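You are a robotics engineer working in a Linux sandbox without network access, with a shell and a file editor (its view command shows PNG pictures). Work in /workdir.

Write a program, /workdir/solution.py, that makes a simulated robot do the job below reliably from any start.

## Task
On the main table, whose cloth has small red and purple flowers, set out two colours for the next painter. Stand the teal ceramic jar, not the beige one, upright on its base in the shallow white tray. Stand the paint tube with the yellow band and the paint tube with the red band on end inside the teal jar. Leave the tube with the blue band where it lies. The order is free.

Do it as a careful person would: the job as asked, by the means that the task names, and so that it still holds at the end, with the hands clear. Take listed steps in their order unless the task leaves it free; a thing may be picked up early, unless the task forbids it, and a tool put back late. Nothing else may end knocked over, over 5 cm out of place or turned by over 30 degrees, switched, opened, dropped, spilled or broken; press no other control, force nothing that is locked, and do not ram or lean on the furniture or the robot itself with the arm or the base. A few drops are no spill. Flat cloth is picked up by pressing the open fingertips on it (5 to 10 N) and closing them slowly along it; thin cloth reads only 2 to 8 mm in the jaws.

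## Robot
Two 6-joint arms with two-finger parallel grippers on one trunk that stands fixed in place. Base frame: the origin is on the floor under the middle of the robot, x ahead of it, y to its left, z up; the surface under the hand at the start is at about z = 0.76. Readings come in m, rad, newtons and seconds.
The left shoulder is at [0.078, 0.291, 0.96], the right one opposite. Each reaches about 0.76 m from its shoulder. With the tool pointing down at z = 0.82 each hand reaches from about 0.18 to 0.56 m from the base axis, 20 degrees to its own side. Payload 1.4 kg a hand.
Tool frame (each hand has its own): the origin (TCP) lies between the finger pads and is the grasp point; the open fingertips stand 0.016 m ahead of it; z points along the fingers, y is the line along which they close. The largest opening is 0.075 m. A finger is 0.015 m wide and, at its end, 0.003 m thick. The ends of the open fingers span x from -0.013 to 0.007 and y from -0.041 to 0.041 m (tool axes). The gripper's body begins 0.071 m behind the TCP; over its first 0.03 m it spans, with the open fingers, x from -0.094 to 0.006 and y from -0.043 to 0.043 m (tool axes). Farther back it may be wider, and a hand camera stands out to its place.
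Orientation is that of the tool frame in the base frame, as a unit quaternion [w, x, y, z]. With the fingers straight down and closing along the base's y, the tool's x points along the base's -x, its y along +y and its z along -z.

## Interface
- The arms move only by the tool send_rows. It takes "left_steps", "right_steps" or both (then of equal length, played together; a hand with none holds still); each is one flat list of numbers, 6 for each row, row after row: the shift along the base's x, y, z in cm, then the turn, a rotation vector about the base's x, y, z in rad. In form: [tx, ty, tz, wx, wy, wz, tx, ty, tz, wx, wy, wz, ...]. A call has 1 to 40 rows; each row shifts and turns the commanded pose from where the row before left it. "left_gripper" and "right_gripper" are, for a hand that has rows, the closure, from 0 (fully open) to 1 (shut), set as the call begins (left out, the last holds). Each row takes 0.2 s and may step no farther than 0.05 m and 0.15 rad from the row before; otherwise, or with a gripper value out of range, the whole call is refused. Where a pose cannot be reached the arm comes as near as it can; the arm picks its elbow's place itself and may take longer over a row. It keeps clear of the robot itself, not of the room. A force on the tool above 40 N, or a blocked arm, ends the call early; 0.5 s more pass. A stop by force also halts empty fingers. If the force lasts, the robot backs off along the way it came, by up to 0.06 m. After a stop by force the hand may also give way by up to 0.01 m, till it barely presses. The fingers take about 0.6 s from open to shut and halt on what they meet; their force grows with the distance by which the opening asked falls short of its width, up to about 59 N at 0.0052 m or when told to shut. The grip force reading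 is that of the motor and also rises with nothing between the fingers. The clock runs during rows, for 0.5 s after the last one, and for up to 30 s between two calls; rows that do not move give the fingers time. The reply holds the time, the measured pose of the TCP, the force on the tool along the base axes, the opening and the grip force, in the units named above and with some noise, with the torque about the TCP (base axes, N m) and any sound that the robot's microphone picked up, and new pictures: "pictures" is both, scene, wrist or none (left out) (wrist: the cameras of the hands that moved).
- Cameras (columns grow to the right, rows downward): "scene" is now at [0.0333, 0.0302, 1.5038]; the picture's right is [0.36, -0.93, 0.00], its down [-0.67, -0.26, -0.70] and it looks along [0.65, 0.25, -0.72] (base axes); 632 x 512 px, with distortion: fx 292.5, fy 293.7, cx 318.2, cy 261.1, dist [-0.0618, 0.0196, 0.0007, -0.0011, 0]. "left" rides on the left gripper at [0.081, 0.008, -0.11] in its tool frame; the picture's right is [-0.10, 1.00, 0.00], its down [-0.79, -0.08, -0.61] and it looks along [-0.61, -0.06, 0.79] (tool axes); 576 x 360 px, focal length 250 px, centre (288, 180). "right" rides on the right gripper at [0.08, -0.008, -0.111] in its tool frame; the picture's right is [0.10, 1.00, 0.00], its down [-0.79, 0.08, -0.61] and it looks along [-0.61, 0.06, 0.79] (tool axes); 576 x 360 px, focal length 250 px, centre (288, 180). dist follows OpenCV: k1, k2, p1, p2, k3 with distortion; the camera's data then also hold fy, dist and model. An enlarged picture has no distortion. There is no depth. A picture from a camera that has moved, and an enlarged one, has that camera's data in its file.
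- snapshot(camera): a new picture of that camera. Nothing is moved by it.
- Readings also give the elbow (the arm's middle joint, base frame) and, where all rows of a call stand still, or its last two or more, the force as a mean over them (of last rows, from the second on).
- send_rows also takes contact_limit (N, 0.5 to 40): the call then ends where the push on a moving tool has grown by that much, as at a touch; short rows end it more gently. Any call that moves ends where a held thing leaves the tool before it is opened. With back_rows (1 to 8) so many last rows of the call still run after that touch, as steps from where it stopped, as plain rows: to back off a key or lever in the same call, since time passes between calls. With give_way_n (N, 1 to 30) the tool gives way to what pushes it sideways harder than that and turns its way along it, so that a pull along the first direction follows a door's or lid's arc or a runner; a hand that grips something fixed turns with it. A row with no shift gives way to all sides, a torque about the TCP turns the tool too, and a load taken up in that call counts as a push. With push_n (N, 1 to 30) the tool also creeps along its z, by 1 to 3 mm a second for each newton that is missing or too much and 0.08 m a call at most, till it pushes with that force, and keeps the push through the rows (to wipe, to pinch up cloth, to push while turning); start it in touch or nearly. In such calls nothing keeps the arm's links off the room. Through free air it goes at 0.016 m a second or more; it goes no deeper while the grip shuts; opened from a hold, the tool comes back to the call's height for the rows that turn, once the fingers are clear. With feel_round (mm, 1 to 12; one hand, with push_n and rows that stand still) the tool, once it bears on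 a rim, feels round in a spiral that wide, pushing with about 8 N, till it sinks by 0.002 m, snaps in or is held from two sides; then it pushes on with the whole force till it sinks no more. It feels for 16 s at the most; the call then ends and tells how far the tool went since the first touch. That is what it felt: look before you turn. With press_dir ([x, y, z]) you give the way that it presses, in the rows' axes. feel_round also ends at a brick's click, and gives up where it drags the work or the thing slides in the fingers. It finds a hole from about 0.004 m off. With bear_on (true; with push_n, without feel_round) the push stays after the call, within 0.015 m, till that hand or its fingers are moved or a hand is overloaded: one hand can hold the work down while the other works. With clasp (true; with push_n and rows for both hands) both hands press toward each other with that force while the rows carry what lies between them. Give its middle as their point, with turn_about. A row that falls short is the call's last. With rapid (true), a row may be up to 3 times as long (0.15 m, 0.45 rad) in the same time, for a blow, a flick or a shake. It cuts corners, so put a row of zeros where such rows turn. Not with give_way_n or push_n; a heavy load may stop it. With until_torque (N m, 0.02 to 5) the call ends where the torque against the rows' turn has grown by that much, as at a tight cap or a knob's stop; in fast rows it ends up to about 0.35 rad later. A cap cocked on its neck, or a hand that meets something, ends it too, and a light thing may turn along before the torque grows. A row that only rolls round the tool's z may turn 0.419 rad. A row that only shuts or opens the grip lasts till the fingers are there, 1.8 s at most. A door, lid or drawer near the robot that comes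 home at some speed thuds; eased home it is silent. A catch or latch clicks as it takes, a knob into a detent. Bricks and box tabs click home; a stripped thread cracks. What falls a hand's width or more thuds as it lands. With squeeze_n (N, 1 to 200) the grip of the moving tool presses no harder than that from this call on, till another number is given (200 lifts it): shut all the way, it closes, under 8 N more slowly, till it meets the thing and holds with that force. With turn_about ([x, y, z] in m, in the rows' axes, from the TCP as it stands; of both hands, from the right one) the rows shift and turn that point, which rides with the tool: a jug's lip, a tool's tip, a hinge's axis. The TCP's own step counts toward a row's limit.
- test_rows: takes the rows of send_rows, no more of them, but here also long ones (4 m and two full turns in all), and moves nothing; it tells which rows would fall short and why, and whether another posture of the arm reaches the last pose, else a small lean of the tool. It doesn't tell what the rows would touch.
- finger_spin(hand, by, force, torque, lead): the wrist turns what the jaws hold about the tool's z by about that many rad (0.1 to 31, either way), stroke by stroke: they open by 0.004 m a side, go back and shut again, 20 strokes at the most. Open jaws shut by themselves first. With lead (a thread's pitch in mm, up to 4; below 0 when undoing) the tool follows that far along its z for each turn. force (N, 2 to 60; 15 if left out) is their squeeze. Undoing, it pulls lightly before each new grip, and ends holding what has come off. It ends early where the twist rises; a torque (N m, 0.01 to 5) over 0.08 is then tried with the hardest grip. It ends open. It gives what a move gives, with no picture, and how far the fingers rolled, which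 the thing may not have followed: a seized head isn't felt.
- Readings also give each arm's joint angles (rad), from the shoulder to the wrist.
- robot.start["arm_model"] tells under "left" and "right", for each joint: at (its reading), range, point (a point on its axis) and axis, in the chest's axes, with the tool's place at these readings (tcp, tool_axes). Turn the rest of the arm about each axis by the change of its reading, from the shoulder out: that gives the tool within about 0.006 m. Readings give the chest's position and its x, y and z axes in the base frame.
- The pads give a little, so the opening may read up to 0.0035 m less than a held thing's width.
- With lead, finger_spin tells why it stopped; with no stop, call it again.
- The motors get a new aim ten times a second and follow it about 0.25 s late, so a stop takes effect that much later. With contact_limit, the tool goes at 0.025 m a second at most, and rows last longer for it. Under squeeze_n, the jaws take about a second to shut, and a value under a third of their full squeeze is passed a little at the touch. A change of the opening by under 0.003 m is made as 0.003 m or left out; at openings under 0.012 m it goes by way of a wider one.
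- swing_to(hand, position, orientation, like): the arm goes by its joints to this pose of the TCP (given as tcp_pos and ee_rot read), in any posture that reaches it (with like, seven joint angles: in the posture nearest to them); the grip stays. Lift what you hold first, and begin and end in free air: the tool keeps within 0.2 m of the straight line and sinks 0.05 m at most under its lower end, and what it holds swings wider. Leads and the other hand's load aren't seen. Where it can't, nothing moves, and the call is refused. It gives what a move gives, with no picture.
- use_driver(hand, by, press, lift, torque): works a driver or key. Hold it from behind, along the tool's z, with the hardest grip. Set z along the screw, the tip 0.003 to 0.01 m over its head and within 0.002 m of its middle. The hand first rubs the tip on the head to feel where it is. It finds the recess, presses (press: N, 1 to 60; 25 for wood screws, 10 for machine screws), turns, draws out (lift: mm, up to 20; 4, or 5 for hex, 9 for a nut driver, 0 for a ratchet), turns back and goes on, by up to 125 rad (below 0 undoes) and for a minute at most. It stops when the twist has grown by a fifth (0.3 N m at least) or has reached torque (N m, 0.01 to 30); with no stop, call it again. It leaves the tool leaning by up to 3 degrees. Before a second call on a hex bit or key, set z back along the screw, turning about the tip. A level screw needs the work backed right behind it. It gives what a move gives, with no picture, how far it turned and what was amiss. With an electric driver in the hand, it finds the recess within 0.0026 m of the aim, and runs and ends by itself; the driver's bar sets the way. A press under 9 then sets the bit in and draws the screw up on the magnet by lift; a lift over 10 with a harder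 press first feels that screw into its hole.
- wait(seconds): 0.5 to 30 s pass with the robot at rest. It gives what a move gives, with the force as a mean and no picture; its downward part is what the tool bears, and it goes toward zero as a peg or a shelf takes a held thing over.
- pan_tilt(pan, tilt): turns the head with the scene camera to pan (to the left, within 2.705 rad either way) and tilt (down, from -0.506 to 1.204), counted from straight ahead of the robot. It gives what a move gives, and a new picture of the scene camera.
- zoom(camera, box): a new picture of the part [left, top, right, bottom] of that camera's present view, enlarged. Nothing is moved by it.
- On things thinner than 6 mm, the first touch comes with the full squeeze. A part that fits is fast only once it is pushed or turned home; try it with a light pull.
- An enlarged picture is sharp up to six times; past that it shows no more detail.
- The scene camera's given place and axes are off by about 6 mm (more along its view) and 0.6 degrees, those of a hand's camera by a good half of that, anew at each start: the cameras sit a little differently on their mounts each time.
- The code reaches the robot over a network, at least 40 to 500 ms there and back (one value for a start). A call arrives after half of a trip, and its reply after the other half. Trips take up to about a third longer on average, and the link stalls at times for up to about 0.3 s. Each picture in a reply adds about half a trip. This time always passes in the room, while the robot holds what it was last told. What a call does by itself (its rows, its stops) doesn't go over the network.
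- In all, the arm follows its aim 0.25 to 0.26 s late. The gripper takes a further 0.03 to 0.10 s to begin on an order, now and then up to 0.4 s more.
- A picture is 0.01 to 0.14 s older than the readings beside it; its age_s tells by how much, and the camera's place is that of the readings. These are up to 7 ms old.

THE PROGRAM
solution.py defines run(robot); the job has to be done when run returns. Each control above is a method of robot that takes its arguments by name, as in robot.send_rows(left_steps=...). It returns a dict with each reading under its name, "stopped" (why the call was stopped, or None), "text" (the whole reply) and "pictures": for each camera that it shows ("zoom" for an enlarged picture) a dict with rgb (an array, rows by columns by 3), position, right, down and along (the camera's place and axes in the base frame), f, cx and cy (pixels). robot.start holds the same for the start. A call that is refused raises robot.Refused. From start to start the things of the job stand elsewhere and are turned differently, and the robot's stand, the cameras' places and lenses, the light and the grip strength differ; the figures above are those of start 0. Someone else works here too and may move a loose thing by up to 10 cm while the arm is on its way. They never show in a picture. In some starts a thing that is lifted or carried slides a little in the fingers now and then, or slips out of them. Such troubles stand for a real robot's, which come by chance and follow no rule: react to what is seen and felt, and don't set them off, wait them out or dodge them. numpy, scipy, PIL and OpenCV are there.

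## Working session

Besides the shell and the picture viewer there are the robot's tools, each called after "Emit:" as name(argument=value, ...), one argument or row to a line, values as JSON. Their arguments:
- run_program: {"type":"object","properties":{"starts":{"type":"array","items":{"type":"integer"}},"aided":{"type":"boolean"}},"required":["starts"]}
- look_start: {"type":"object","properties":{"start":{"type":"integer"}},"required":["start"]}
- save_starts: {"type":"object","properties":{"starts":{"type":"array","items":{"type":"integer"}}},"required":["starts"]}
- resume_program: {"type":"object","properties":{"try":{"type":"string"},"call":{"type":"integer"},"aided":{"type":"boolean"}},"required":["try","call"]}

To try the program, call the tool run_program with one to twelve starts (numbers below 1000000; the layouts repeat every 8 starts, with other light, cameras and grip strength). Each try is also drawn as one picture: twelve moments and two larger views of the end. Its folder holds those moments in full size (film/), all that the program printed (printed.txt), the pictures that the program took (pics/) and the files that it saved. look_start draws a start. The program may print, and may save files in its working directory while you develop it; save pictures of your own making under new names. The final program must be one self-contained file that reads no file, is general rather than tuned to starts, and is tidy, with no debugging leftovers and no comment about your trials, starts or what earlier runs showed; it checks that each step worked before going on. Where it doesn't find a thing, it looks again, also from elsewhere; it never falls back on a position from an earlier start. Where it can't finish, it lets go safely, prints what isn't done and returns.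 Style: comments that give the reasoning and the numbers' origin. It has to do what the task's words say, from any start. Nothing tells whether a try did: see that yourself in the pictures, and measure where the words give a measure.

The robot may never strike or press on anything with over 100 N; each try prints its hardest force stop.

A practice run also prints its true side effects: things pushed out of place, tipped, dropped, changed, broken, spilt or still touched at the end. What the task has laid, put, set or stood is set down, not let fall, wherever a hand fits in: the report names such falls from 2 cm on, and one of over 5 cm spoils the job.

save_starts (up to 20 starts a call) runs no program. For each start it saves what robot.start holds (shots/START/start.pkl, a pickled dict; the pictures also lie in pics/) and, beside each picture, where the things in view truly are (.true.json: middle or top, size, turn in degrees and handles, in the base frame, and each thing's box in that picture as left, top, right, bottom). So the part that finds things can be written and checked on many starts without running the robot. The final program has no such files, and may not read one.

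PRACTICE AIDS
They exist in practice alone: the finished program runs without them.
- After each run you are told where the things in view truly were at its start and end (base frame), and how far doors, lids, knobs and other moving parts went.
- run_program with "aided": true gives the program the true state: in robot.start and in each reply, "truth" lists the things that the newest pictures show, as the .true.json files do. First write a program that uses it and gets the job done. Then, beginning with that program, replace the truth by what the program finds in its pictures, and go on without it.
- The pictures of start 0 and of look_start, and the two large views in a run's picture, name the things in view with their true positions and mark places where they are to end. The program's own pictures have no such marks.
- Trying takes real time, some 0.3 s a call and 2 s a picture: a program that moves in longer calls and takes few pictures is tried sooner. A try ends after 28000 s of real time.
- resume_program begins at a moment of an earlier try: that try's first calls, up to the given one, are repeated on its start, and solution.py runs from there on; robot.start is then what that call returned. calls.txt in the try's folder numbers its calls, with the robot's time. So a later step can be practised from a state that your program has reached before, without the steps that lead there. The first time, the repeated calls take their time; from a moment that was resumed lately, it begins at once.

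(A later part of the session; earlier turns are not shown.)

View /workdir/m.png

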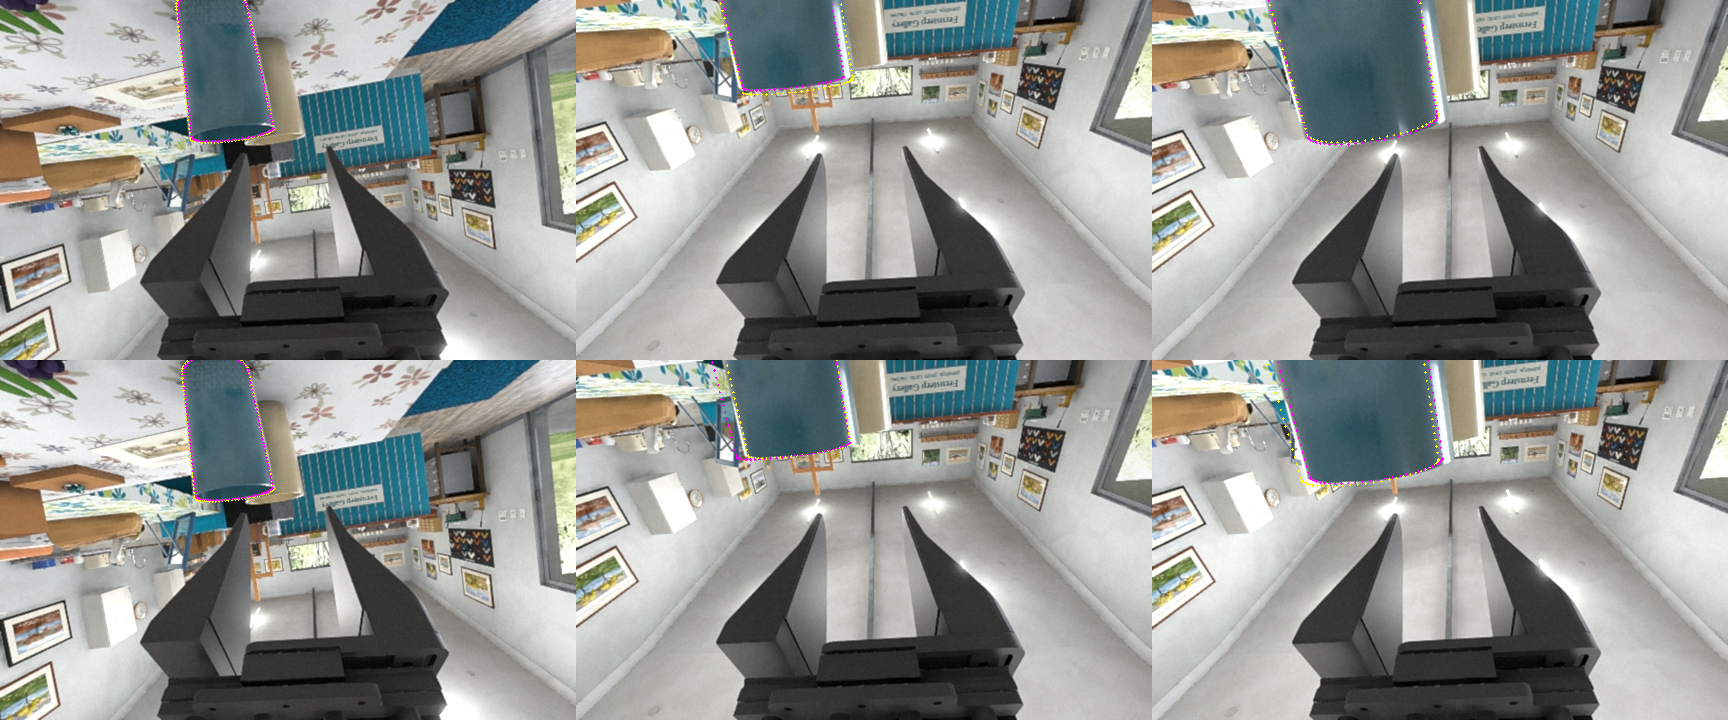

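```bash
cd /workdir && wc -l src/*.py && cat src/a_base.py && cat src/d_arm.py
```

```text
   84 src/a_base.py
  165 src/b_view.py
  301 src/c_things.py
  420 src/d_arm.py
  691 src/e_job.py
   45 src/z_dev.py
 1706 total
import copy
import itertools

import cv2
import numpy as np
from scipy.ndimage import grey_closing
from scipy.optimize import least_squares
from scipy.spatial import cKDTree
from scipy.spatial.transform import Rotation

TABLE = 0.76                      # height of the cloth, from the robot's data sheet
UP = np.array([0.0, 0.0, 1.0])
HANDS = ("left", "right")
deg = np.radians
norm = np.linalg.norm


class Retry(Exception):
    """A step did not work out; the table is looked at afresh before another go."""


# ---------------------------------------------------------------- geometry

def unit(v):
    return np.asarray(v, float) / norm(v)


def turn(rotvec):
    return cv2.Rodrigues(np.asarray(rotvec, float))[0]


def rotvec(R):
    return Rotation.from_matrix(R).as_rotvec()


def heading(angle):
    return np.array([np.cos(angle), np.sin(angle), 0.0])


def bearing(v):
    return np.arctan2(v[1], v[0])


def aligning(direction, to):
    """The least turn that brings one direction onto another."""
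    return Rotation.align_vectors([to], [direction])[0].as_matrix()


class Pose:
    """A place p and axes R (columns). a @ b chains poses; a(points) maps points."""

    def __init__(self, p=(0, 0, 0), R=np.eye(3)):
        self.p, self.R = np.array(p, float), np.array(R, float)

    def __call__(self, points):
        return np.asarray(points, float) @ self.R.T + self.p

    def __matmul__(self, other):
        return Pose(self(other.p), self.R @ other.R)

    def inv(self):
        return Pose(-self.R.T @ self.p, self.R.T)

    def moved(self, shift, spin=(0, 0, 0)):
        return Pose(self.p + shift, turn(spin) @ self.R)

    def plus(self, step):
        return self.moved(step[:3], step[3:])

    def minus(self, other):
        """The shift and turn (base axes) that lead from other to this pose."""
        return np.r_[self.p - other.p, rotvec(self.R @ other.R.T)]


def tool_axes(azimuth, tilt, side=0.0):
    """Fingers down, swung by tilt towards azimuth and by side round that direction."""
    return turn(UP * azimuth) @ turn([side, 0, 0]) @ turn([0, -tilt, 0]) @ np.diag([-1.0, 1, -1])


def ring(radius, z, count=48):
    a = np.linspace(0, 2 * np.pi, count, endpoint=False)
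    return np.c_[radius * np.cos(a), radius * np.sin(a), np.full(count, z)]


# ---------------------------------------------------------------- the arms

OPEN = 0.075
TIP = np.array([0.001, 0, 0.016])         # middle of the fingers' ends, in the tool frame
TIP_CORNER = np.array([0.007, 0, 0.016])  # their corner on the camera's side


def finger_points(opening):
    """The fingers' edges in the tool frame, as enlarged side views show them.

    A finger is a wedge: straight on the camera's side, sloping at 45 degrees on the
    other, and a quarter of its length thick.
    """
    back = np.linspace(0, 0.075, 16)      # distance from the tip
    points = [np.c_[0.007 - across * (0.012 + back),
                    sign * (opening / 2 + outer * (0.0025 + 0.25 * back)), TIP[2] - back]
              for across in np.linspace(0, 1, 5) for outer in (0, 1) for sign in (-1, 1)]
    return np.vstack(points)


def body_points():
    """The gripper's body, the wrist and the camera, in the tool frame."""
    boxes = (((-0.094, -0.043, -0.101), (0.006, 0.043, -0.071)),
             ((-0.125, -0.035, -0.2), (0.02, 0.035, -0.14)),
             ((0.0, -0.015, -0.125), (0.07, 0.015, -0.11)),
             ((0.066, -0.02, -0.125), (0.095, 0.02, -0.097)))
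    return np.vstack([list(itertools.product(*np.linspace(a, b, 5).T)) for a, b in boxes])


BODY = body_points()


def eased(rows):
    """Shares of a way that begin and end gently, and step no faster than `rows` even ones."""
    return (1 - np.cos(np.linspace(0, np.pi, int(rows * np.pi / 2) + 1)[1:])) / 2


class Arm:
    """One arm: its kinematics, and what is known of how far its readings are off."""

    JOINTS = [0, 1, 3, 4, 5, 6]     # the third of the seven readings is a dummy
    SHOULDER, ELBOW = 1, 2
    STIFFNESS = np.array([80, 80, 80, 10, 10, 10])     # N m a radian, by the sag under a load

    def __init__(self, start, side):
        self.side, self.sign = side, 1 if side == "left" else -1
        model = start["arm_model"][side]
        chest = Pose(start["chest position"], np.transpose(start["chest axes"]))
        self.zero = np.array(model["at"])[self.JOINTS]
        self.low, self.high = np.array(model["range"])[self.JOINTS].T
        # The forearm has a crook: the arm is straight where the elbow reads 0.24. Near
        # that, a millimetre of reach swings the joints about and the hand jumps.
        self.low[self.ELBOW] = 0.4
        self.axes = np.array([unit(chest.R @ model["axis"][j]) for j in self.JOINTS])
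        self.points = chest(model["point"])[self.JOINTS]
        self.home = chest @ Pose(model["tcp"],
                                 Rotation.from_matrix(np.transpose(model["tool_axes"])).as_matrix())
        self.sightings = []          # (joint angles, true pose minus reading)
        self.read(start)
        self.command = self.reading
        self.given_mount = self.reading.inv() @ View(start["pictures"][side]).pose
        self.mount = self.given_mount
        self.load = None             # the thing in the fingers ...
        self.hold = None             # ... its pose in the tool frame ...
        self.sure = False            # ... and whether that can be relied on

    def read(self, reply):
        w, x, y, z = reply[self.side + "_ee_rot"]
        self.reading = Pose(reply[self.side + "_tcp_pos"],
                            Rotation.from_quat([x, y, z, w]).as_matrix())
        self.q = np.array(reply[self.side + "_joint angles"])[self.JOINTS]
        self.width = reply[self.side + "_width"]
        self.grip_force = reply[self.side + "_finger_force"]

    def forward(self, q):
        """The tool's pose at joint angles q, and its Jacobian."""
        link, axes, points = Pose(), [], []
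        for axis, point, angle in zip(self.axes, self.points, q - self.zero):
            axes.append(link.R @ axis)
            points.append(link(point))
            R = turn(axis * angle)
            link = link @ Pose(point - R @ point, R)
        tool = link @ self.home
        return tool, np.c_[np.cross(axes, tool.p - np.array(points)), axes].T

    def inverse(self, pose, q=None):
        """The joint angles that come nearest to a pose, and how far short they fall."""
        if q is None:
            swing = (self.azimuth(pose.p) - self.azimuth(self.home.p)) * self.axes[0, 2]
            q = np.array([self.zero[0] + swing, 0.7, 1.4, 0.4, 1.57, 0.0])
        weight = np.array([1, 1, 1, 0.2, 0.2, 0.2])      # a radian counts as 0.2 m
        for _ in range(60):
            tool, J = self.forward(q)
            miss, J = pose.minus(tool) * weight, J * weight[:, None]
            if norm(miss) < 1e-4:
                break
            step = J.T @ np.linalg.solve(J @ J.T + (2e-5 + 0.02 * norm(miss)) * np.eye(6), miss)
            q = np.clip(q + step * min(1, 0.5 / np.abs(step).max()),
                        self.low + 0.01, self.high - 0.01)
        return q, norm(miss)

    def azimuth(self, point):
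        return bearing(point - self.points[0])

    def distance(self, point):
        return norm((point - self.points[0])[:2])

    def reaches(self, pose, bend=0.6):
        """Whether the true pose can be taken, with enough bend of the elbow to correct it."""
        q, short = self.inverse(self.as_read(pose))
        return (short < 5e-4 and q[self.ELBOW] > bend
                and min((q - self.low).min(), (self.high - q).min()) > 0.06)

    def within_reach(self, pose):
        """The pose, drawn back by up to 4 cm if the arm would have to stretch too far for it."""
        for back in np.arange(0, 0.041, 0.001):
            nearer = pose.moved(-back * heading(self.azimuth(pose.p)))
            if self.reaches(nearer, 0.5):
                break
        return nearer

    def error_causes(self, q):
        """What each cause of error does to the tool's pose at q, at its usual size."""
        tool, J = self.forward(q)
        zero, one = np.zeros((3, 3)), np.eye(3)
        return np.hstack([
            J * [0.008, 0.008, 0.008, 0.012, 0.012, 0.012],         # joints' zeros
            J * J[2] * 0.03,                                        # sag, with gravity's lever
            np.vstack([tool.R, zero]) * 0.004, np.vstack([zero, tool.R]) * 0.05,   # the hand's seat
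            np.vstack([one, zero]) * 0.01,                          # the map's shift ...
            np.r_[np.cross(UP, tool.p), UP][:, None] * 0.01])       # ... and turn

    def error(self, q):
        """True pose minus reading at q: a Gaussian process over all the sightings."""
        if not self.sightings:
            return np.zeros(6)
        angles = np.array([s[0] for s in self.sightings] + [q])
        causes = np.vstack([self.error_causes(a) for a in angles])
        # What the causes leave over: 1.5 mm and 0.3 degrees, alike within half a radian.
        rest = np.diag(np.repeat([0.0015, 0.005], 3) ** 2)
        alike = np.exp(-((angles[:, None] - angles) ** 2).sum(2) / 0.5)
        cover = causes @ causes.T + np.kron(alike, rest)
        # The joints' play has changed since the older sightings: the last one counts most.
        noise = np.kron(np.diag([0.5] * (len(self.sightings) - 1) + [0.01]), rest)
        seen = np.concatenate([s[1] for s in self.sightings])
        return cover[-6:, :-6] @ np.linalg.solve(cover[:-6, :-6] + noise, seen)

    def sighted(self, camera, reading, q):
        """Takes note of where the hand's camera truly was at a reading."""
        error = (camera @ self.mount.inv()).minus(reading)
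        # Sightings from nearly the same posture are replaced; the newest ten suffice.
        self.sightings = [s for s in self.sightings if norm(s[0] - q) > 0.15][-9:] + [(q, error)]

    def tool(self):
        """The tool's true pose."""
        return self.reading.plus(self.error(self.q))

    def as_read(self, pose):
        """What the readings will say when the tool truly has this pose."""
        q = self.inverse(pose)[0]
        q = self.inverse(pose.plus(-self.error(q)), q)[0]      # the errors go by the read angles
        return pose.plus(-self.error(q))

    def opening(self, width):
        """The order that opens the fingers so far."""
        return {self.side + "_gripper": float(np.clip(1 - width / OPEN, 0, 1))}

    def aims(self):
        """The joint angles of the commanded pose."""
        return self.inverse(self.command, self.q)[0]

    def points_at_risk(self):
        """The hand and what it holds, in the tool frame."""
        load = [self.hold(self.load.surface()[::3])] if self.load else []
        return np.vstack([finger_points(self.width)[::2], BODY, *load])

    def take(self, thing):
        """Notes that the fingers hold a thing, which is where it was last seen."""
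        self.load, self.hold, self.sure = thing, self.tool().inv() @ thing.pose, True

    def off_middle(self, tube):
        """How far a tube's axis passes from the middle between the pads, along their line."""
        pose = self.tool().inv() @ tube.pose
        return pose([pose.inv()(TIP)[0], 0, 0])[1]

    def holds(self):
        """Whether the fingers press on something other than each other."""
        return self.width > 0.002 and self.grip_force > 0.8

    def fit_mount(self, views):
        """Shifts the camera's given mount so that the open fingertips lie where it sees them."""
        # The fingers stand still in the pictures; only they are dark in all of them.
        grey = np.max([view.rgb.max(2) for view in views], 0)
        view, rays = copy.copy(views[0]), []
        view.pose = self.mount
        for sign in (-1, 1):
            x, y = view.project([0, sign * OPEN / 2, TIP[2]]).astype(int) - 30
            crop = cv2.resize(grey[y:y + 90, x:x + 60], None, fx=4, fy=4,
                              interpolation=cv2.INTER_CUBIC)
            dark, light = np.percentile(crop, (8, 80))
            _, labels, stats, _ = cv2.connectedComponentsWithStats(
                (crop < 0.6 * dark + 0.4 * light).astype(np.uint8))
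            rows, columns = np.nonzero(labels == 1 + np.argmax(stats[1:, cv2.CC_STAT_AREA]))
            rays.append(view.rays([x + (columns[rows < rows.min() + 8].mean() - 1.5) / 4,
                                   y + (rows.min() - 2) / 4]))
        # The tips' middles are the opening and a finger's thickness apart: that gives the range.
        far = np.linalg.lstsq(np.c_[-rays[0], rays[1]], [0, OPEN + 0.004, 0], rcond=None)[0]
        seen = self.mount.p + (far[0] * rays[0] + far[1] * rays[1]) / 2
        # The camera sees the tips' corners; blur takes 1.5 mm off them.
        shift = TIP_CORNER - [0.0005, 0, 0.0015] - seen
        print("  mount", self.side, np.round(shift * 1000, 1))
        if norm(shift) < 0.025:       # five times the usual error: beyond it, a false sighting
            self.mount = self.mount.moved(shift)


class Body:
    """The robot's controls, in true poses: moves, grips and located pictures."""

    def __init__(self, robot, things):
        self.robot, self.things = robot, things
        self.arms = [Arm(robot.start, side) for side in HANDS]
        self.overview = View(robot.start["pictures"]["scene"])
        self.scene_error = np.zeros(6)
        self.cloth = None

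    def note(self, reply):
        for arm in self.arms:
            arm.read(reply)
        return reply

    def play(self, paths, **options):
        """Sends the arms' commands through lists of poses. Returns why it stopped, if it did."""
        length = max(map(len, paths.values()))
        rows = {arm: [] for arm in paths}
        for k in range(length):
            poses = {arm: path[min(k, len(path) - 1)] for arm, path in paths.items()}
            steps = {arm: pose.minus(arm.command) for arm, pose in poses.items()}
            # A row may step 0.05 m and 0.15 rad at the most.
            parts = 1 + int(max(max(norm(s[:3]) / 0.048, norm(s[3:]) / 0.145)
                                for s in steps.values()))
            for arm in paths:
                rows[arm] += [steps[arm] * [100, 100, 100, 1, 1, 1] / parts] * parts
                arm.command = poses[arm]
        for first in range(0, len(rows[arm]), 40):
            steps = {arm.side + "_steps": np.ravel(rows[arm][first:first + 40]).tolist()
                     for arm in paths}
            reply = self.note(self.robot.send_rows(**steps, **options))
            if reply["stopped"] or "out of reach" in reply["text"]:
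                for arm in paths:
                    arm.command = arm.reading
                print("  stopped", reply["stopped"] or "out of reach")
                return reply["stopped"] or "out of reach"
        return None

    def move(self, paths, **options):
        stopped = self.play(paths, **options)
        if stopped:
            raise Retry(f"a move ended early ({stopped})")

    def clearance(self, points, but=()):
        """The least distance from points to the things that lie or stand on the table."""
        but = [*but, *(arm.load for arm in self.arms)]
        others = [t.pose(t.surface()) for t in self.things if t.pose is not None and t not in but]
        if not others:
            return 0.1
        return min(cKDTree(np.vstack(others)).query(points, distance_upper_bound=0.1)[0].min(), 0.1)

    def route(self, arm, goal, step):
        """Rows that turn the joints evenly, in an arc as high as the things ask for.

        A straight line, instead, may run a joint into its end.
        """
        start, end = arm.aims(), arm.inverse(arm.as_read(goal))[0]
        midway, hand = (start + end) / 2, arm.points_at_risk()

        def poses(shares):
            return [arm.forward(start + (end - start) * k + 4 * k * (1 - k) * bulge)[0]
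                    for k in shares]

        for lift in (0, 0.04, 0.08, 0.14):
            bulge = arm.inverse(arm.forward(midway)[0].moved(UP * lift), midway)[0] - midway
            fine = poses(np.linspace(0, 1, 21))
            swept = [pose.plus(arm.error(midway))(hand) for pose in fine[::2]]
            gaps = [min(self.clearance(points), points[:, 2].min() - TABLE) for points in swept]
            # The hand trails its command by a centimetre or two.
            if min(gaps) > min(0.035, 0.9 * gaps[0], 0.9 * gaps[-1]):
                break
        print("  route", arm.side, lift, np.round([gaps[0], min(gaps), gaps[-1]], 3))
        if min(gaps[1:]) < 0:
            raise Retry("the hand's way would run into the table")
        rate = np.array([b.minus(a) for a, b in zip(fine, fine[1:])]) * 20
        # A row of `step` metres may turn by 3.5 times as many radians.
        rows = max(norm(rate[:, :3], axis=1).max(), norm(rate[:, 3:], axis=1).max() / 3.5) / step
        return poses(eased(rows + 1))

    def travel(self, goals, **options):
        """A long move through the air, of one arm or both; slower with a load."""
        self.move({arm: self.route(arm, goal, 0.025 if arm.load else 0.038)
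                   for arm, goal in goals.items()}, **options)

    def line(self, arm, goal, step=0.012):
        """A straight move. The joints' aims keep their lead, which carries the load."""
        lead = arm.aims() - arm.q
        change = arm.as_read(goal).minus(arm.reading)
        rows = int(max(norm(change[:3]), norm(change[3:]) / 4) / step) + 1
        path, start, q = [], arm.forward(arm.q)[0], arm.q
        for share in eased(rows):
            q = arm.inverse(start.plus(change * share), q)[0]
            path.append(arm.forward(np.clip(q + lead, arm.low, arm.high))[0])
        # A stretched arm swings on for about a second, by more than its readings show.
        self.move({arm: path + path[-1:] * (5 if q[arm.ELBOW] < 0.8 else 1)})

    def settle(self, arm, goal, within=0.002, step=0.012, tries=5):
        """A straight move, repeated till the joints' friction leaves it close enough."""
        for attempt in range(tries):
            miss = goal.minus(arm.tool())
            if norm(miss[:3]) < within and norm(miss[3:]) < deg(2.5):
                break
            # Later corrections are damped: a sticking joint breaks loose with a jump.
            self.line(arm, arm.tool().plus(miss * (0.7 if attempt else 1)), step)
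        return norm(goal.p - arm.tool().p)

    def home_in(self, arm, aim, within, rounds=5):
        """Moves to the pose that aim() takes from a new picture, till one shows it reached.

        The joints have play, so the readings alone do not tell where a small move has ended.
        """
        for _ in range(rounds):
            goal = aim()
            print("  off", (1000 * (arm.tool().p - goal.p)).round(1))
            if norm(goal.p - arm.tool().p) < within:
                return
            self.settle(arm, goal, 0.8 * within, 0.008)
        if norm(aim().p - arm.tool().p) > 2 * within:
            raise Retry("the hand does not get to its place")

    def rise(self, arm, height, step=0.012):
        """Lifts till the hand has truly risen: friction swallows up to 3 cm of a move."""
        goal = arm.tool().moved(UP * (height + 0.006))
        # A stretched arm rises stiff, from the shoulder: if its elbow gave, the hand would dip.
        if arm.inverse(arm.as_read(goal))[0][arm.ELBOW] < 0.8:
            q, lever = arm.q.copy(), arm.forward(arm.q)[1][2, arm.SHOULDER]
            q[arm.SHOULDER] += (height + 0.006) / lever
            goal = arm.forward(q)[0].plus(arm.tool().minus(arm.forward(arm.q)[0]))
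        for _ in range(5):
            if goal.p[2] - arm.tool().p[2] < 0.012:
                return
            self.line(arm, goal, step)
        raise Retry("the hand does not rise")

    def back_off(self, arm):
        """Draws the open fingers straight back from what lies between them."""
        self.line(arm, arm.tool().moved(-0.07 * arm.tool().R[:, 2]), 0.015)

    def bear(self, arm, weight):
        """Winds the soft joints up to carry a weight, or unwinds them, with the hand at rest."""
        aims, lead = arm.aims(), arm.forward(arm.q)[1][2] * weight / arm.STIFFNESS
        self.move({arm: [arm.forward(np.clip(aims + lead * k, arm.low, arm.high))[0]
                         for k in np.linspace(0.2, 1, 5)]})

    def grip(self, arm, opening):
        """Sets the fingers' opening, standing still while they move (1.1 s at the worst)."""
        self.play({arm: [arm.command] * 3}, **arm.opening(opening))

    def pinch(self, arm, tube, width):
        """Closes on a tube of about that width till it is held with 4 to 8 N; it caves in at 12.

        The fingers move by whole millimetres, three at the least, and each past the touch adds
        3.5 N. Where they touch and end short of their order they take three more, whatever limit
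        is set on the squeeze. So each try ends with a least step, of which only 2 mm are ordered.
        """
        for _ in range(6):
            self.grip(arm, width + 0.006)
            self.grip(arm, width + 0.003)
            self.grip(arm, arm.width - 0.002)
            print("  pinch", arm.width, arm.grip_force)
            if arm.grip_force > 4:
                arm.take(tube)
                arm.hold.p[1] -= arm.off_middle(tube)      # closing has centred it
                return
            width = arm.width - (0.001 if arm.grip_force > 0.6 else 0.002)
        raise Retry(f"the fingers got no hold on the {tube.name}")

    def turn_head(self, pan, tilt):
        reply = self.note(self.robot.pan_tilt(pan=pan, tilt=tilt))
        self.overview = self.scene_view(reply["pictures"]["scene"])

    def scene_view(self, picture):
        view = View(picture)
        view.pose = view.pose.plus(self.scene_error)
        return view

    def enlarge(self, camera, whole, point, half):
        """An enlarged picture of the part within half metres of a point."""
        width, height = whole.size
        x = np.clip(half / whole.pixel_size(point), width / 12, width / 2 - 1)
        y = x * height / width
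        u, v = np.clip(whole.project(point), (x, y), (width - x, height - y))
        box = [int(u - x), int(v - y), int(u + x), int(v + y)]
        return self.robot.zoom(camera=camera, box=box)["pictures"]["zoom"]

    def scene(self, point, half):
        return self.scene_view(self.enlarge("scene", self.overview, point, half))

    def hand_view(self, arm):
        """A picture from a hand's camera, located by the cloth where enough of it shows."""
        view = View(self.robot.snapshot(camera=arm.side)["pictures"][arm.side])
        arm.reading = view.pose @ arm.given_mount.inv()      # newer than the last move's
        view.pose = arm.tool() @ arm.mount
        view.matches = self.cloth.locate(view)
        if view.matches:
            arm.sighted(view.pose, arm.reading, arm.q)
        return view

    def hand_closeup(self, arm, whole, point, half):
        view = View(self.enlarge(arm.side, whole, point, half))
        view.pose = whole.pose
        return view
```

```bash
cd /workdir && sed -n 1,420p src/e_job.py
```

```text
# ---------------------------------------------------------------- the job

CARRY = 0.042     # height of the carried jar: low, should it slip, but 17 mm over the tray's rim
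CRADLE = 0.033    # the opening that takes a tube's shoulder in, with 5 mm to spare on each side
GAP = 0.012       # under a tube as it is let go: any deeper, the fingers would fill the jar's mouth
STEPS = 24        # the job takes five steps; the others are for setbacks ...
PATIENCE = 5      # ... of which no more than this many may be alike


class Job(Body):

    def __init__(self, robot):
        self.jar, self.tray = Jar(), Tray()
        self.tubes = [Tube("yellow"), Tube("red")]
        super().__init__(robot, [self.jar, self.tray, *self.tubes, Tube("blue")])
        self.calibrated = False
        self.jar_home = None       # where the jar stood when it was lifted
        self.inside = []           # the tubes that stand in the jar ...
        self.caps = []             # ... and where their caps are

    # ------------------------------------------------------------ looking

    def park(self, *arms):
        """Beside the robot and high, the hands hide nothing of the table from the head."""
        goals = {arm: Pose([0.25, 0.47 * arm.sign, 1.0], tool_axes(0.7 * arm.sign, 0.25))
                 for arm in arms or self.arms}
        for arm, goal in goals.items():
            if norm(goal.p - arm.tool().p) > 0.05:
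                self.travel({arm: goal})

    def table_views(self):
        """Four enlarged pictures, of about 1 mm a pixel, cover all that the arms reach."""
        return [self.scene(np.array([x, y, TABLE]), 0.31)
                for x, y in ((0.75, 0.17), (0.75, -0.25), (0.38, 0.17), (0.38, -0.22))]

    def in_tray(self, point, margin=0.0):
        """Whether a point lies over the tray's floor, by a margin."""
        return self.tray.pose is not None and np.all(
            np.abs(self.tray.pose.inv()(point)[:2]) < Tray.INSIDE - margin)

    def resting(self, thing, pose):
        """The like pose in which the thing rests on the cloth, or on the tray's floor."""
        thing.pose = thing.level(pose)
        raised = thing is not self.tray and self.in_tray(thing.middle())
        return thing.pose.moved(UP * Tray.FLOOR * raised)

    def search(self, thing, views, slack=ON_TABLE):
        """Finds a thing that rests on the table or in the tray; its pose is None if it is not."""
        last, found = thing.pose, [(0.0, None)]
        for view in views:
            if last is not None and view.shows(view.project(last.p), 40):
                thing.pose = self.resting(thing, last)
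                found.append((thing.fit([view], slack), thing.pose))
        if max(f[0] for f in found) < 0.6:
            for view in views:
                for guess in thing.guesses(view):
                    thing.pose = self.resting(thing, guess)
                    if view.shows(view.project(thing.middle())):
                        found.append((thing.fit([view], slack, thing.SEARCH), thing.pose))
        thing.quality, thing.pose = max(found, key=lambda f: f[0])
        if thing.quality < 0.42:
            thing.pose = None
        return thing.pose is not None

    def survey(self, views):
        """Finds all the things, and maps the cloth between them."""
        for thing in [self.tray, *(t for t in self.things if t is not self.tray)]:
            self.search(thing, views)
        self.cloth = Cloth(views)
        for thing in self.things:
            if thing.pose is not None:
                self.cloth.cut_out(views[0], thing.pose(thing.corners()))
        print("  survey", *[f"{t.name[:3]} {(1000*t.middle()).round()} {np.degrees(bearing(t.pose.R[:,0])):.0f} {t.quality:.2f};" for t in self.things if t.pose is not None])

    def calibrate(self):
        """Maps the cloth, and finds by it the errors of the cameras' mounts and of the arms."""
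        self.park()
        self.turn_head(0.0, 0.9)
        views = self.table_views()
        self.survey(views)
        shots = []
        looks = {arm: [View(self.robot.start["pictures"][arm.side])] for arm in self.arms}
        for x, y, z, azimuth, tilt in ((0.36, 0.17, 0.97, -0.3, 0.0), (0.45, 0.13, 0.97, -0.2, 0.55)):
            self.travel({arm: Pose([x, y * arm.sign, z], tool_axes(azimuth * arm.sign, tilt))
                         for arm in self.arms}, left_gripper=0.0, right_gripper=0.0)
            self.note(self.robot.wait(seconds=0.5))
            for arm in self.arms:
                view = self.hand_view(arm)
                looks[arm].append(view)
                if view.matches:
                    shots.append((arm, arm.reading, arm.q, view))
        for arm in self.arms:
            arm.fit_mount(looks[arm])
            arm.sightings = []

        # Seen from a head that leans other than it is said to, the map is skewed, and the
        # hands' pictures do not quite fit it. The lean that makes them fit is the true one.
        eye, starts = self.overview.pose.p, [shot[3].pose for shot in shots]

        def misfit(x):
            gaps = [x[:2] / 0.02]
            for (*_, view), start, step in zip(shots, starts, x[2:].reshape(-1, 6)):
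                view.pose = start.plus(step)
                rays = (view.matches[0] - eye) @ turn([x[0], x[1], 0]).T
                points = eye + rays * (TABLE - eye[2]) / rays[:, 2:]
                gaps.append((view.project(points) - view.matches[1]).ravel())
            return np.concatenate(gaps)

        x = least_squares(misfit, np.zeros(2 + 6 * len(shots)), loss="cauchy", f_scale=0.5,
                          x_scale=0.002).x
        misfit(x)
        self.correct_scene(views, [0, 0, 0, x[0], x[1], 0])
        # The head's height sets the map's scale. The tray's size is known, so a fit that is
        # free to lift it does that by as much as the head is lower than it is said to be.
        self.tray.pose = None
        seen = self.search(self.tray, views, (0.03, 0.03, 0.02, 0, 0, 0.5))
        lower = self.tray.pose.p[2] - TABLE if seen else 0.0
        self.correct_scene(views, [0, 0, -lower, 0, 0, 0])
        below, scale = np.array([*eye[:2], TABLE]), 1 - lower / (eye[2] - TABLE)
        for arm, reading, q, view in shots:
            arm.sighted(Pose(below + (view.pose.p - below) * scale, view.pose.R), reading, q)
        self.survey(views)
        self.calibrated = True
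        print("  scene", np.degrees(x[:2]).round(2), round(scale, 4), len(shots))

    def correct_scene(self, views, step):
        self.scene_error += step
        for view in views + [self.overview]:
            view.pose = view.pose.plus(np.array(step))

    def look_from_hands(self, thing):
        """Looks for a thing that the head does not see, with the hands' cameras."""
        for arm in self.arms:
            for x, y, azimuth in ((0.36, 0.15, -0.3), (0.45, 0.38, -0.3), (0.5, 0.02, 0.1)):
                self.travel({arm: Pose([x, y * arm.sign, 0.99], tool_axes(azimuth * arm.sign, 0.2))})
                if self.search(thing, [self.hand_view(arm)]):
                    self.park(arm)
                    return True
            self.park(arm)
        return False

    def nearest_arm(self, *things):
        return min(self.arms, key=lambda arm: max(arm.distance(t.pose.p) for t in things))

    def other(self, arm):
        return self.arms[arm is self.arms[0]]

    def look_into_jar(self):
        """Looks down into the jar for the tubes' caps; their bands may be hidden from there."""
        jar, arm = self.jar, self.nearest_arm(self.jar)
        mouth = jar.pose(UP * Jar.HEIGHT)
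        azimuth = arm.azimuth(mouth)
        # The camera looks past the fingers, so only a hand rolled aside lets it look down.
        R = tool_axes(azimuth, deg(30), deg(15) * arm.sign) @ turn(UP * deg(90) * arm.sign)
        eye = mouth + UP * 0.19 - 0.03 * heading(azimuth)
        self.travel({arm: Pose(eye - R @ arm.mount.p, R)}, **arm.opening(OPEN))
        view = self.hand_closeup(arm, self.hand_view(arm), mouth, 0.09)
        self.park(arm)
        jar.fit([view], ON_TABLE, 0.01)
        print("  peek", round(jar.quality, 2), [(1000 * (c - jar.pose.p)[:2]).round() for c in jar.caps(view)])
        return jar.caps(view)

    # ------------------------------------------------------------ the jar

    def rim_grip(self, arm, doubt):
        """The pose that pinches the jar's wall at one side, and its depth under the rim.

        The jar is wider than the fingers open, so one finger goes into it. The farther off
        it stands, the flatter the hand has to lie. The fingers' straight edges then dip under
        the rim along a chord, which has to be short enough for the inner one to fit the curve.
        doubt: by how much the arm may reach farther than it seems so far.
        """
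        mouth, offset = self.jar.pose(UP * Jar.HEIGHT), Jar.TOP - 0.004
        tangent = arm.azimuth(mouth) + arm.sign * np.arcsin(offset / arm.distance(mouth))
        # From near to far: the hand's tilt and outward yaw, the chord's ends past and before
        # the place where the wall runs along the fingers, and the elbow's least bend. Tips that
        # stay farther short of that place than the last stage's ride over the rim as they shut.
        stages = [(40, 0, 0.011, 0.014, 0.8), (52, 0, 0.017, 0.021, 0.8), (62, 0, 0.017, 0.021, 0.8),
                  (65, 0, 0.014, 0.023, 0.62), (71, 10, 0.007, 0.027, 0.62),
                  (77, 10, -0.003, 0.033, 0.62), (78, 10, -0.008, 0.036, 0.5),
                  (80, 10, -0.013, 0.039, 0.5)]
        for tilt, yaw, past, before, bend in np.vstack([np.linspace(a, b, 8)
                                                        for a, b in zip(stages, stages[1:])]):
            azimuth, depth = tangent + arm.sign * deg(yaw), (past + before) / np.tan(deg(tilt))
            ahead, R = heading(azimuth), tool_axes(azimuth, deg(tilt))
            corner = mouth + arm.sign * offset * np.cross(UP, ahead) + past * ahead
            # Rather 2 mm too deep, with a finger resting on the rim, than shutting above it.
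            grip = Pose(corner - UP * (depth + 0.002) - R @ TIP_CORNER, R)
            if arm.reaches(grip, bend):
                break
        nearer = arm.within_reach(grip)
        print("  tilt", round(tilt), round(past, 4), round(bend, 2), depth.round(4), norm(nearer.p - grip.p).round(3))
        if norm(nearer.p - grip.p) > doubt:
            raise Retry("the jar is out of reach")
        return nearer, depth

    def steer_by_jar(self, arm, doubt):
        """Takes the hand's true place from the jar: a flat hand's camera sees no cloth."""
        view, jar = self.hand_view(arm), self.jar
        known = jar.pose
        quality = jar.fit([view], (doubt, doubt, doubt / 2, 0, 0, 0), doubt)
        shift, jar.pose = known.p - jar.pose.p, known
        print("  jar seen", round(quality, 2), np.round(1000 * shift, 1), bool(view.matches), arm.q[2])
        if quality < 0.5 or norm(shift) > 0.03:
            raise Retry("the jar is not where it was")
        arm.sighted(view.pose.moved(shift), arm.reading, arm.q)

    def pinch_jar(self, arm):
        """Shuts the fingers on the jar's wall. Returns how deep they are under the rim."""
        grip, depth = self.rim_grip(arm, 0.03)
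        back = -heading(arm.azimuth(grip.p))
        # The first look is with a hand steep enough for its camera to show the whole jar.
        steeper = max(np.arccos(-grip.R[2, 2]) - deg(55), 0) * np.cross(back, UP)
        self.travel({arm: grip.moved(UP * 0.045 + back * 0.1, steeper)}, **arm.opening(0.045))
        for above, short, within in ((0.022, 0.06, 0.008), (0.016, 0.0, 0.005)):
            self.steer_by_jar(arm, 0.02)
            grip, depth = self.rim_grip(arm, 0.025)
            self.settle(arm, grip.moved(UP * (depth + above) + back * short), within)
        self.steer_by_jar(arm, 0.012)
        grip, depth = self.rim_grip(arm, 0.008)
        for _ in range(3):
            self.settle(arm, grip, 0.003, step=0.006, tries=3)
            self.steer_by_jar(arm, 0.006)
            miss = grip.p - arm.tool().p
            print("  miss", (1000 * miss).round(1))
            if norm(miss) < 0.007 and miss[2] > -depth / 4:
                break
        self.grip(arm, 0)
        print("  width", arm.width, arm.grip_force)
        if not 0.001 < arm.width < 0.02:
            raise Retry("the fingers missed the jar's wall")
        return depth

    def drag_jar(self, arm, way):
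        """Draws the jar along, with its foot just off the cloth; on the cloth it would tip."""
        start = arm.tool()
        for shift, lift in ((0.015 * unit(way), 0.008), (way, 0.008), (way, 0.002)):
            self.settle(arm, start.moved(shift + UP * lift), 0.003, step=0.005, tries=3)
        self.grip(arm, 0.03)
        self.rise(arm, 0.05)

    def see_held_jar(self, arm):
        """The hand's camera tells how the jar hangs in the fingers, the head's where both are."""
        jar, view = self.jar, self.hand_view(arm)
        jar.pose = before = arm.tool() @ arm.hold
        if jar.fit([view], (0.005, 0.005, 0.005, 0.1, 0.1, 0), 0.014) > 0.5:
            arm.take(jar)
        print("  held", round(jar.quality, 2), (1000 * jar.pose.minus(before)).round(), arm.width)
        jar.pose = before = arm.tool() @ arm.hold
        scene = self.scene(jar.pose.p, 0.19)
        if jar.fit([scene], (0.02, 0.02, 0.001, 0.03, 0.03, 0), 0.02) > 0.5:
            arm.sighted(jar.pose @ arm.hold.inv() @ arm.mount, arm.reading, arm.q)
        print("  head", round(jar.quality, 2), (1000 * jar.pose.minus(before)).round(), jar.pose.p, jar.pose.R[:, 2])
        return scene

    def jar_goal(self, arm, spot):
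        """The tool's pose at which the held jar stands upright at a spot."""
        now = arm.tool() @ arm.hold
        swing = turn(UP * (arm.azimuth(spot) - arm.azimuth(now.p)))
        return Pose(spot, swing @ aligning(now.R[:, 2], UP) @ now.R) @ arm.hold.inv()

    def set_jar_down(self, arm, spot):
        goal = self.jar_goal(arm, spot)
        self.settle(arm, goal.moved(UP * 0.012), 0.005, step=0.008, tries=3)
        self.line(arm, goal, 0.004)
        # As the joints unwind the hand sinks, till the jar's whole weight is on its base.
        self.bear(arm, -Jar.WEIGHT)
        print("  down", (1000 * arm.tool().minus(goal)).round())
        self.jar.pose, arm.load = arm.tool() @ arm.hold, None
        self.grip(arm, 0.03)
        self.rise(arm, 0.06)

    def carry_jar(self, arm, spot):
        """Brings the held jar to above a spot."""
        self.see_held_jar(arm)
        self.rise(arm, TABLE + CARRY - self.jar.pose.p[2])
        self.settle(arm, self.jar_goal(arm, [*spot[:2], TABLE + CARRY]), 0.008, 0.015, tries=3)

    def put_jar_back(self, arm):
        self.carry_jar(arm, self.jar_home)
        self.set_jar_down(arm, self.jar_home)

    def jar_to_tray(self, arm):
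        """Sets the held jar down in the middle of the tray, once that is seen to lie under it."""
        tray = self.tray
        for _ in range(3):
            known = tray.pose
            self.carry_jar(arm, known.p)
            if not self.search(tray, [self.see_held_jar(arm)]):
                tray.pose = known
                if not self.search(tray, self.table_views()):
                    break
            print("  tray", tray.quality, tray.pose.p)
            if norm(tray.pose.p - known.p) < 0.02:
                return self.set_jar_down(arm, tray.pose(UP * Tray.FLOOR))
        self.put_jar_back(arm)
        raise Retry("the tray is not where it was")

    def move_jar(self):
        jar, arm = self.jar, self.nearest_arm(self.jar, self.tray)
        # The jar's weight levers at the shallow hold that a stretched arm has to take. So a far
        # jar is first drawn nearer, as far as the cloth is free, and then taken anew.
        if self.pinch_jar(arm) < 0.025:
            for way in np.outer((0.06, 0.04, 0.02), -heading(arm.azimuth(jar.pose.p))):
                if self.clearance(jar.pose(jar.surface()) + way, [jar]) > 0.02:
                    return self.drag_jar(arm, way)
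        arm.take(jar)
        self.jar_home = jar.pose.p
        self.bear(arm, Jar.WEIGHT)
        self.rise(arm, CARRY)
        self.jar_to_tray(arm)

    # ------------------------------------------------------------ the tubes

    @staticmethod
    def tube_grip(tube, tilt, side, reverse, opening):
        """The pose that takes a lying tube by its band, where it balances.

        The fingers go as deep as leaves their lowest corner 2 mm above the tube's underside.
        None, if they then do not get past its axis.
        """
        R = tool_axes(bearing(-tube.pose.R[:, 0]) + np.pi * reverse, tilt, side)
        drop = -((finger_points(opening) - [0, 0, TIP[2]]) @ R[2]).min()
        bite = (0.007 - drop) / -R[2, 2]
        return Pose(tube.middle() - R @ [0, 0, TIP[2] - bite], R) if bite > 0 else None

    def choose_tube_grip(self, arm, tube, reverse):
        """The plainest grip that is in reach and clear of other things, and its clearance."""
        best = (0.0, None)
        angles = itertools.product(np.arange(-12, 45, 4), np.arange(-18, 19, 6))
        for tilt, side in deg(sorted(angles, key=lambda a: abs(a[0] - 14) + 2.5 * abs(a[1]))):
            for opening in (0.044, 0.034):
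                style = (tilt, side, reverse, opening)
                grip = self.tube_grip(tube, *style)
                if grip is None:
                    continue
                if not (arm.reaches(grip, 0.75) and arm.reaches(grip.moved(UP * 0.07), 0.5)):
                    break
                gap = self.clearance(grip(np.vstack([finger_points(opening), BODY])), [tube])
                if gap > 0.005:
                    return gap, style
                best = max(best, (gap, style), key=lambda b: b[0])
        return best

    def pick_tube(self, arm, tube, style):
        print("  style", arm.side, np.degrees(style[:2]).round(), style[2:])
        self.travel({arm: self.tube_grip(tube, *style).moved(UP * 0.07)}, **arm.opening(style[3]))

        def aim():
            before, whole = tube.middle(), self.hand_view(arm)
            quality = tube.fit([self.hand_closeup(arm, whole, before, 0.07)], ON_TABLE)
            print("  tube seen", round(quality, 2), np.round(1000 * (tube.middle() - before), 1), bool(whole.matches))
            if quality < 0.35:
                raise Retry(f"the {tube.name} is not where it was")
            # Along the tube 4 mm do not matter, and close views disagree by nearly as much.
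            slide = (tube.middle() - before) @ tube.pose.R[:, 0]
            if abs(slide) < 0.004 and whole.matches:
                tube.pose = tube.pose @ Pose([-slide, 0, 0])
            return self.tube_grip(tube, *style)

        self.settle(arm, aim().moved(UP * 0.026), 0.0025, 0.008)
        self.home_in(arm, aim, 0.002)
        self.pinch(arm, tube, 0.0285)      # the band is 28 mm wide at its far edge
        self.rise(arm, 0.06)

    def see_held_tube(self, arm):
        """Fits the tube in the air, to the pictures of the head and of the hand that holds it."""
        tube, whole = arm.load, self.hand_view(arm)
        tube.pose = before = arm.tool() @ arm.hold
        views = [self.scene(tube.middle(), 0.08), self.hand_closeup(arm, whole, tube.middle(), 0.09)]
        found = [(0.0, before)]
        # It may have slid along its axis, or swung about the line between the pads.
        for swing, slide in itertools.product(deg([0, -20, 20]), (0, -0.012, 0.012)):
            pivot = Pose(TIP) @ Pose(R=turn([0, swing, 0])) @ Pose(-TIP)
            tube.pose = arm.tool() @ pivot @ arm.hold @ Pose([slide, 0, 0])
            tube.fit(views, (0.01, 0.01, 0.01, 0.15, 0.15, 0.15), 0.012)
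            if abs(arm.off_middle(tube)) < 0.005:
                found.append((tube.quality, tube.pose))
                if tube.quality > 0.6:
                    break
        quality, tube.pose = max(found, key=lambda f: f[0])
        change = tube.pose.minus(before)
        print("  in air", round(quality, 2), len(found), np.round(1000 * change[:3], 1), np.round(np.degrees(change[3:]), 1), bool(whole.matches), arm.width, arm.grip_force, (1000 * arm.off_middle(tube)).round(1))
        if quality < 0.45 or arm.grip_force < 2.5:
            arm.sure = False
            raise Retry(f"the {tube.name} is not as it should be in the fingers")
        arm.take(tube)
        return whole

    def lay_tube(self, arm, picker):
        """Lays the held tube on the free cloth before the robot, pointing away from picker.

        Held by its end it has to go down aslant and on edge, or the hand would meet the table.
        """
        tube, hand = arm.load, np.vstack([finger_points(0.04), BODY])
        spots = [np.array([x, y, 0]) for y in (-0.04, 0.04, -0.12, 0.12) for x in (0.39, 0.43)]
        for (slope, roll), swing, spot in itertools.product(
                deg([(0, 0), (8, 0), (-8, 0), (16, 90), (16, -90), (30, 90), (30, -90)]),
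                deg([0, 30, -30, 60, -60, 90, -90, 135, -135, 180]), spots):
            pose = (tube.lying(spot, picker.azimuth(spot) + np.pi + swing)
                    @ Pose(R=turn([0, -slope, 0]) @ turn([roll, 0, 0])))
            pose = pose.moved(UP * (TABLE + 0.002 - pose(tube.corners())[:, 2].min()))
            goal = pose @ arm.hold.inv()
            if (goal(hand)[:, 2].min() > TABLE and arm.reaches(goal)
                    and arm.reaches(goal.moved(UP * 0.06))
                    and self.clearance(goal(arm.points_at_risk())) > 0.025):
                break
        else:
            raise Retry(f"there is no room to lay the {tube.name} down")
        print("  lay", np.degrees([slope, roll, swing]).round(), spot)
        self.travel({arm: goal.moved(UP * 0.06)})
        self.hand_view(arm)
        self.settle(arm, goal, 0.003, step=0.008, tries=3)
        tube.pose, arm.load = pose, None
        self.grip(arm, 0.04)
        self.back_off(arm)

    @staticmethod
    def shoulder_grip(rake, flip, short=0.0):
        """The pose, in the tube's frame, that holds it from the cap's end, 12 mm past the shoulder.
```

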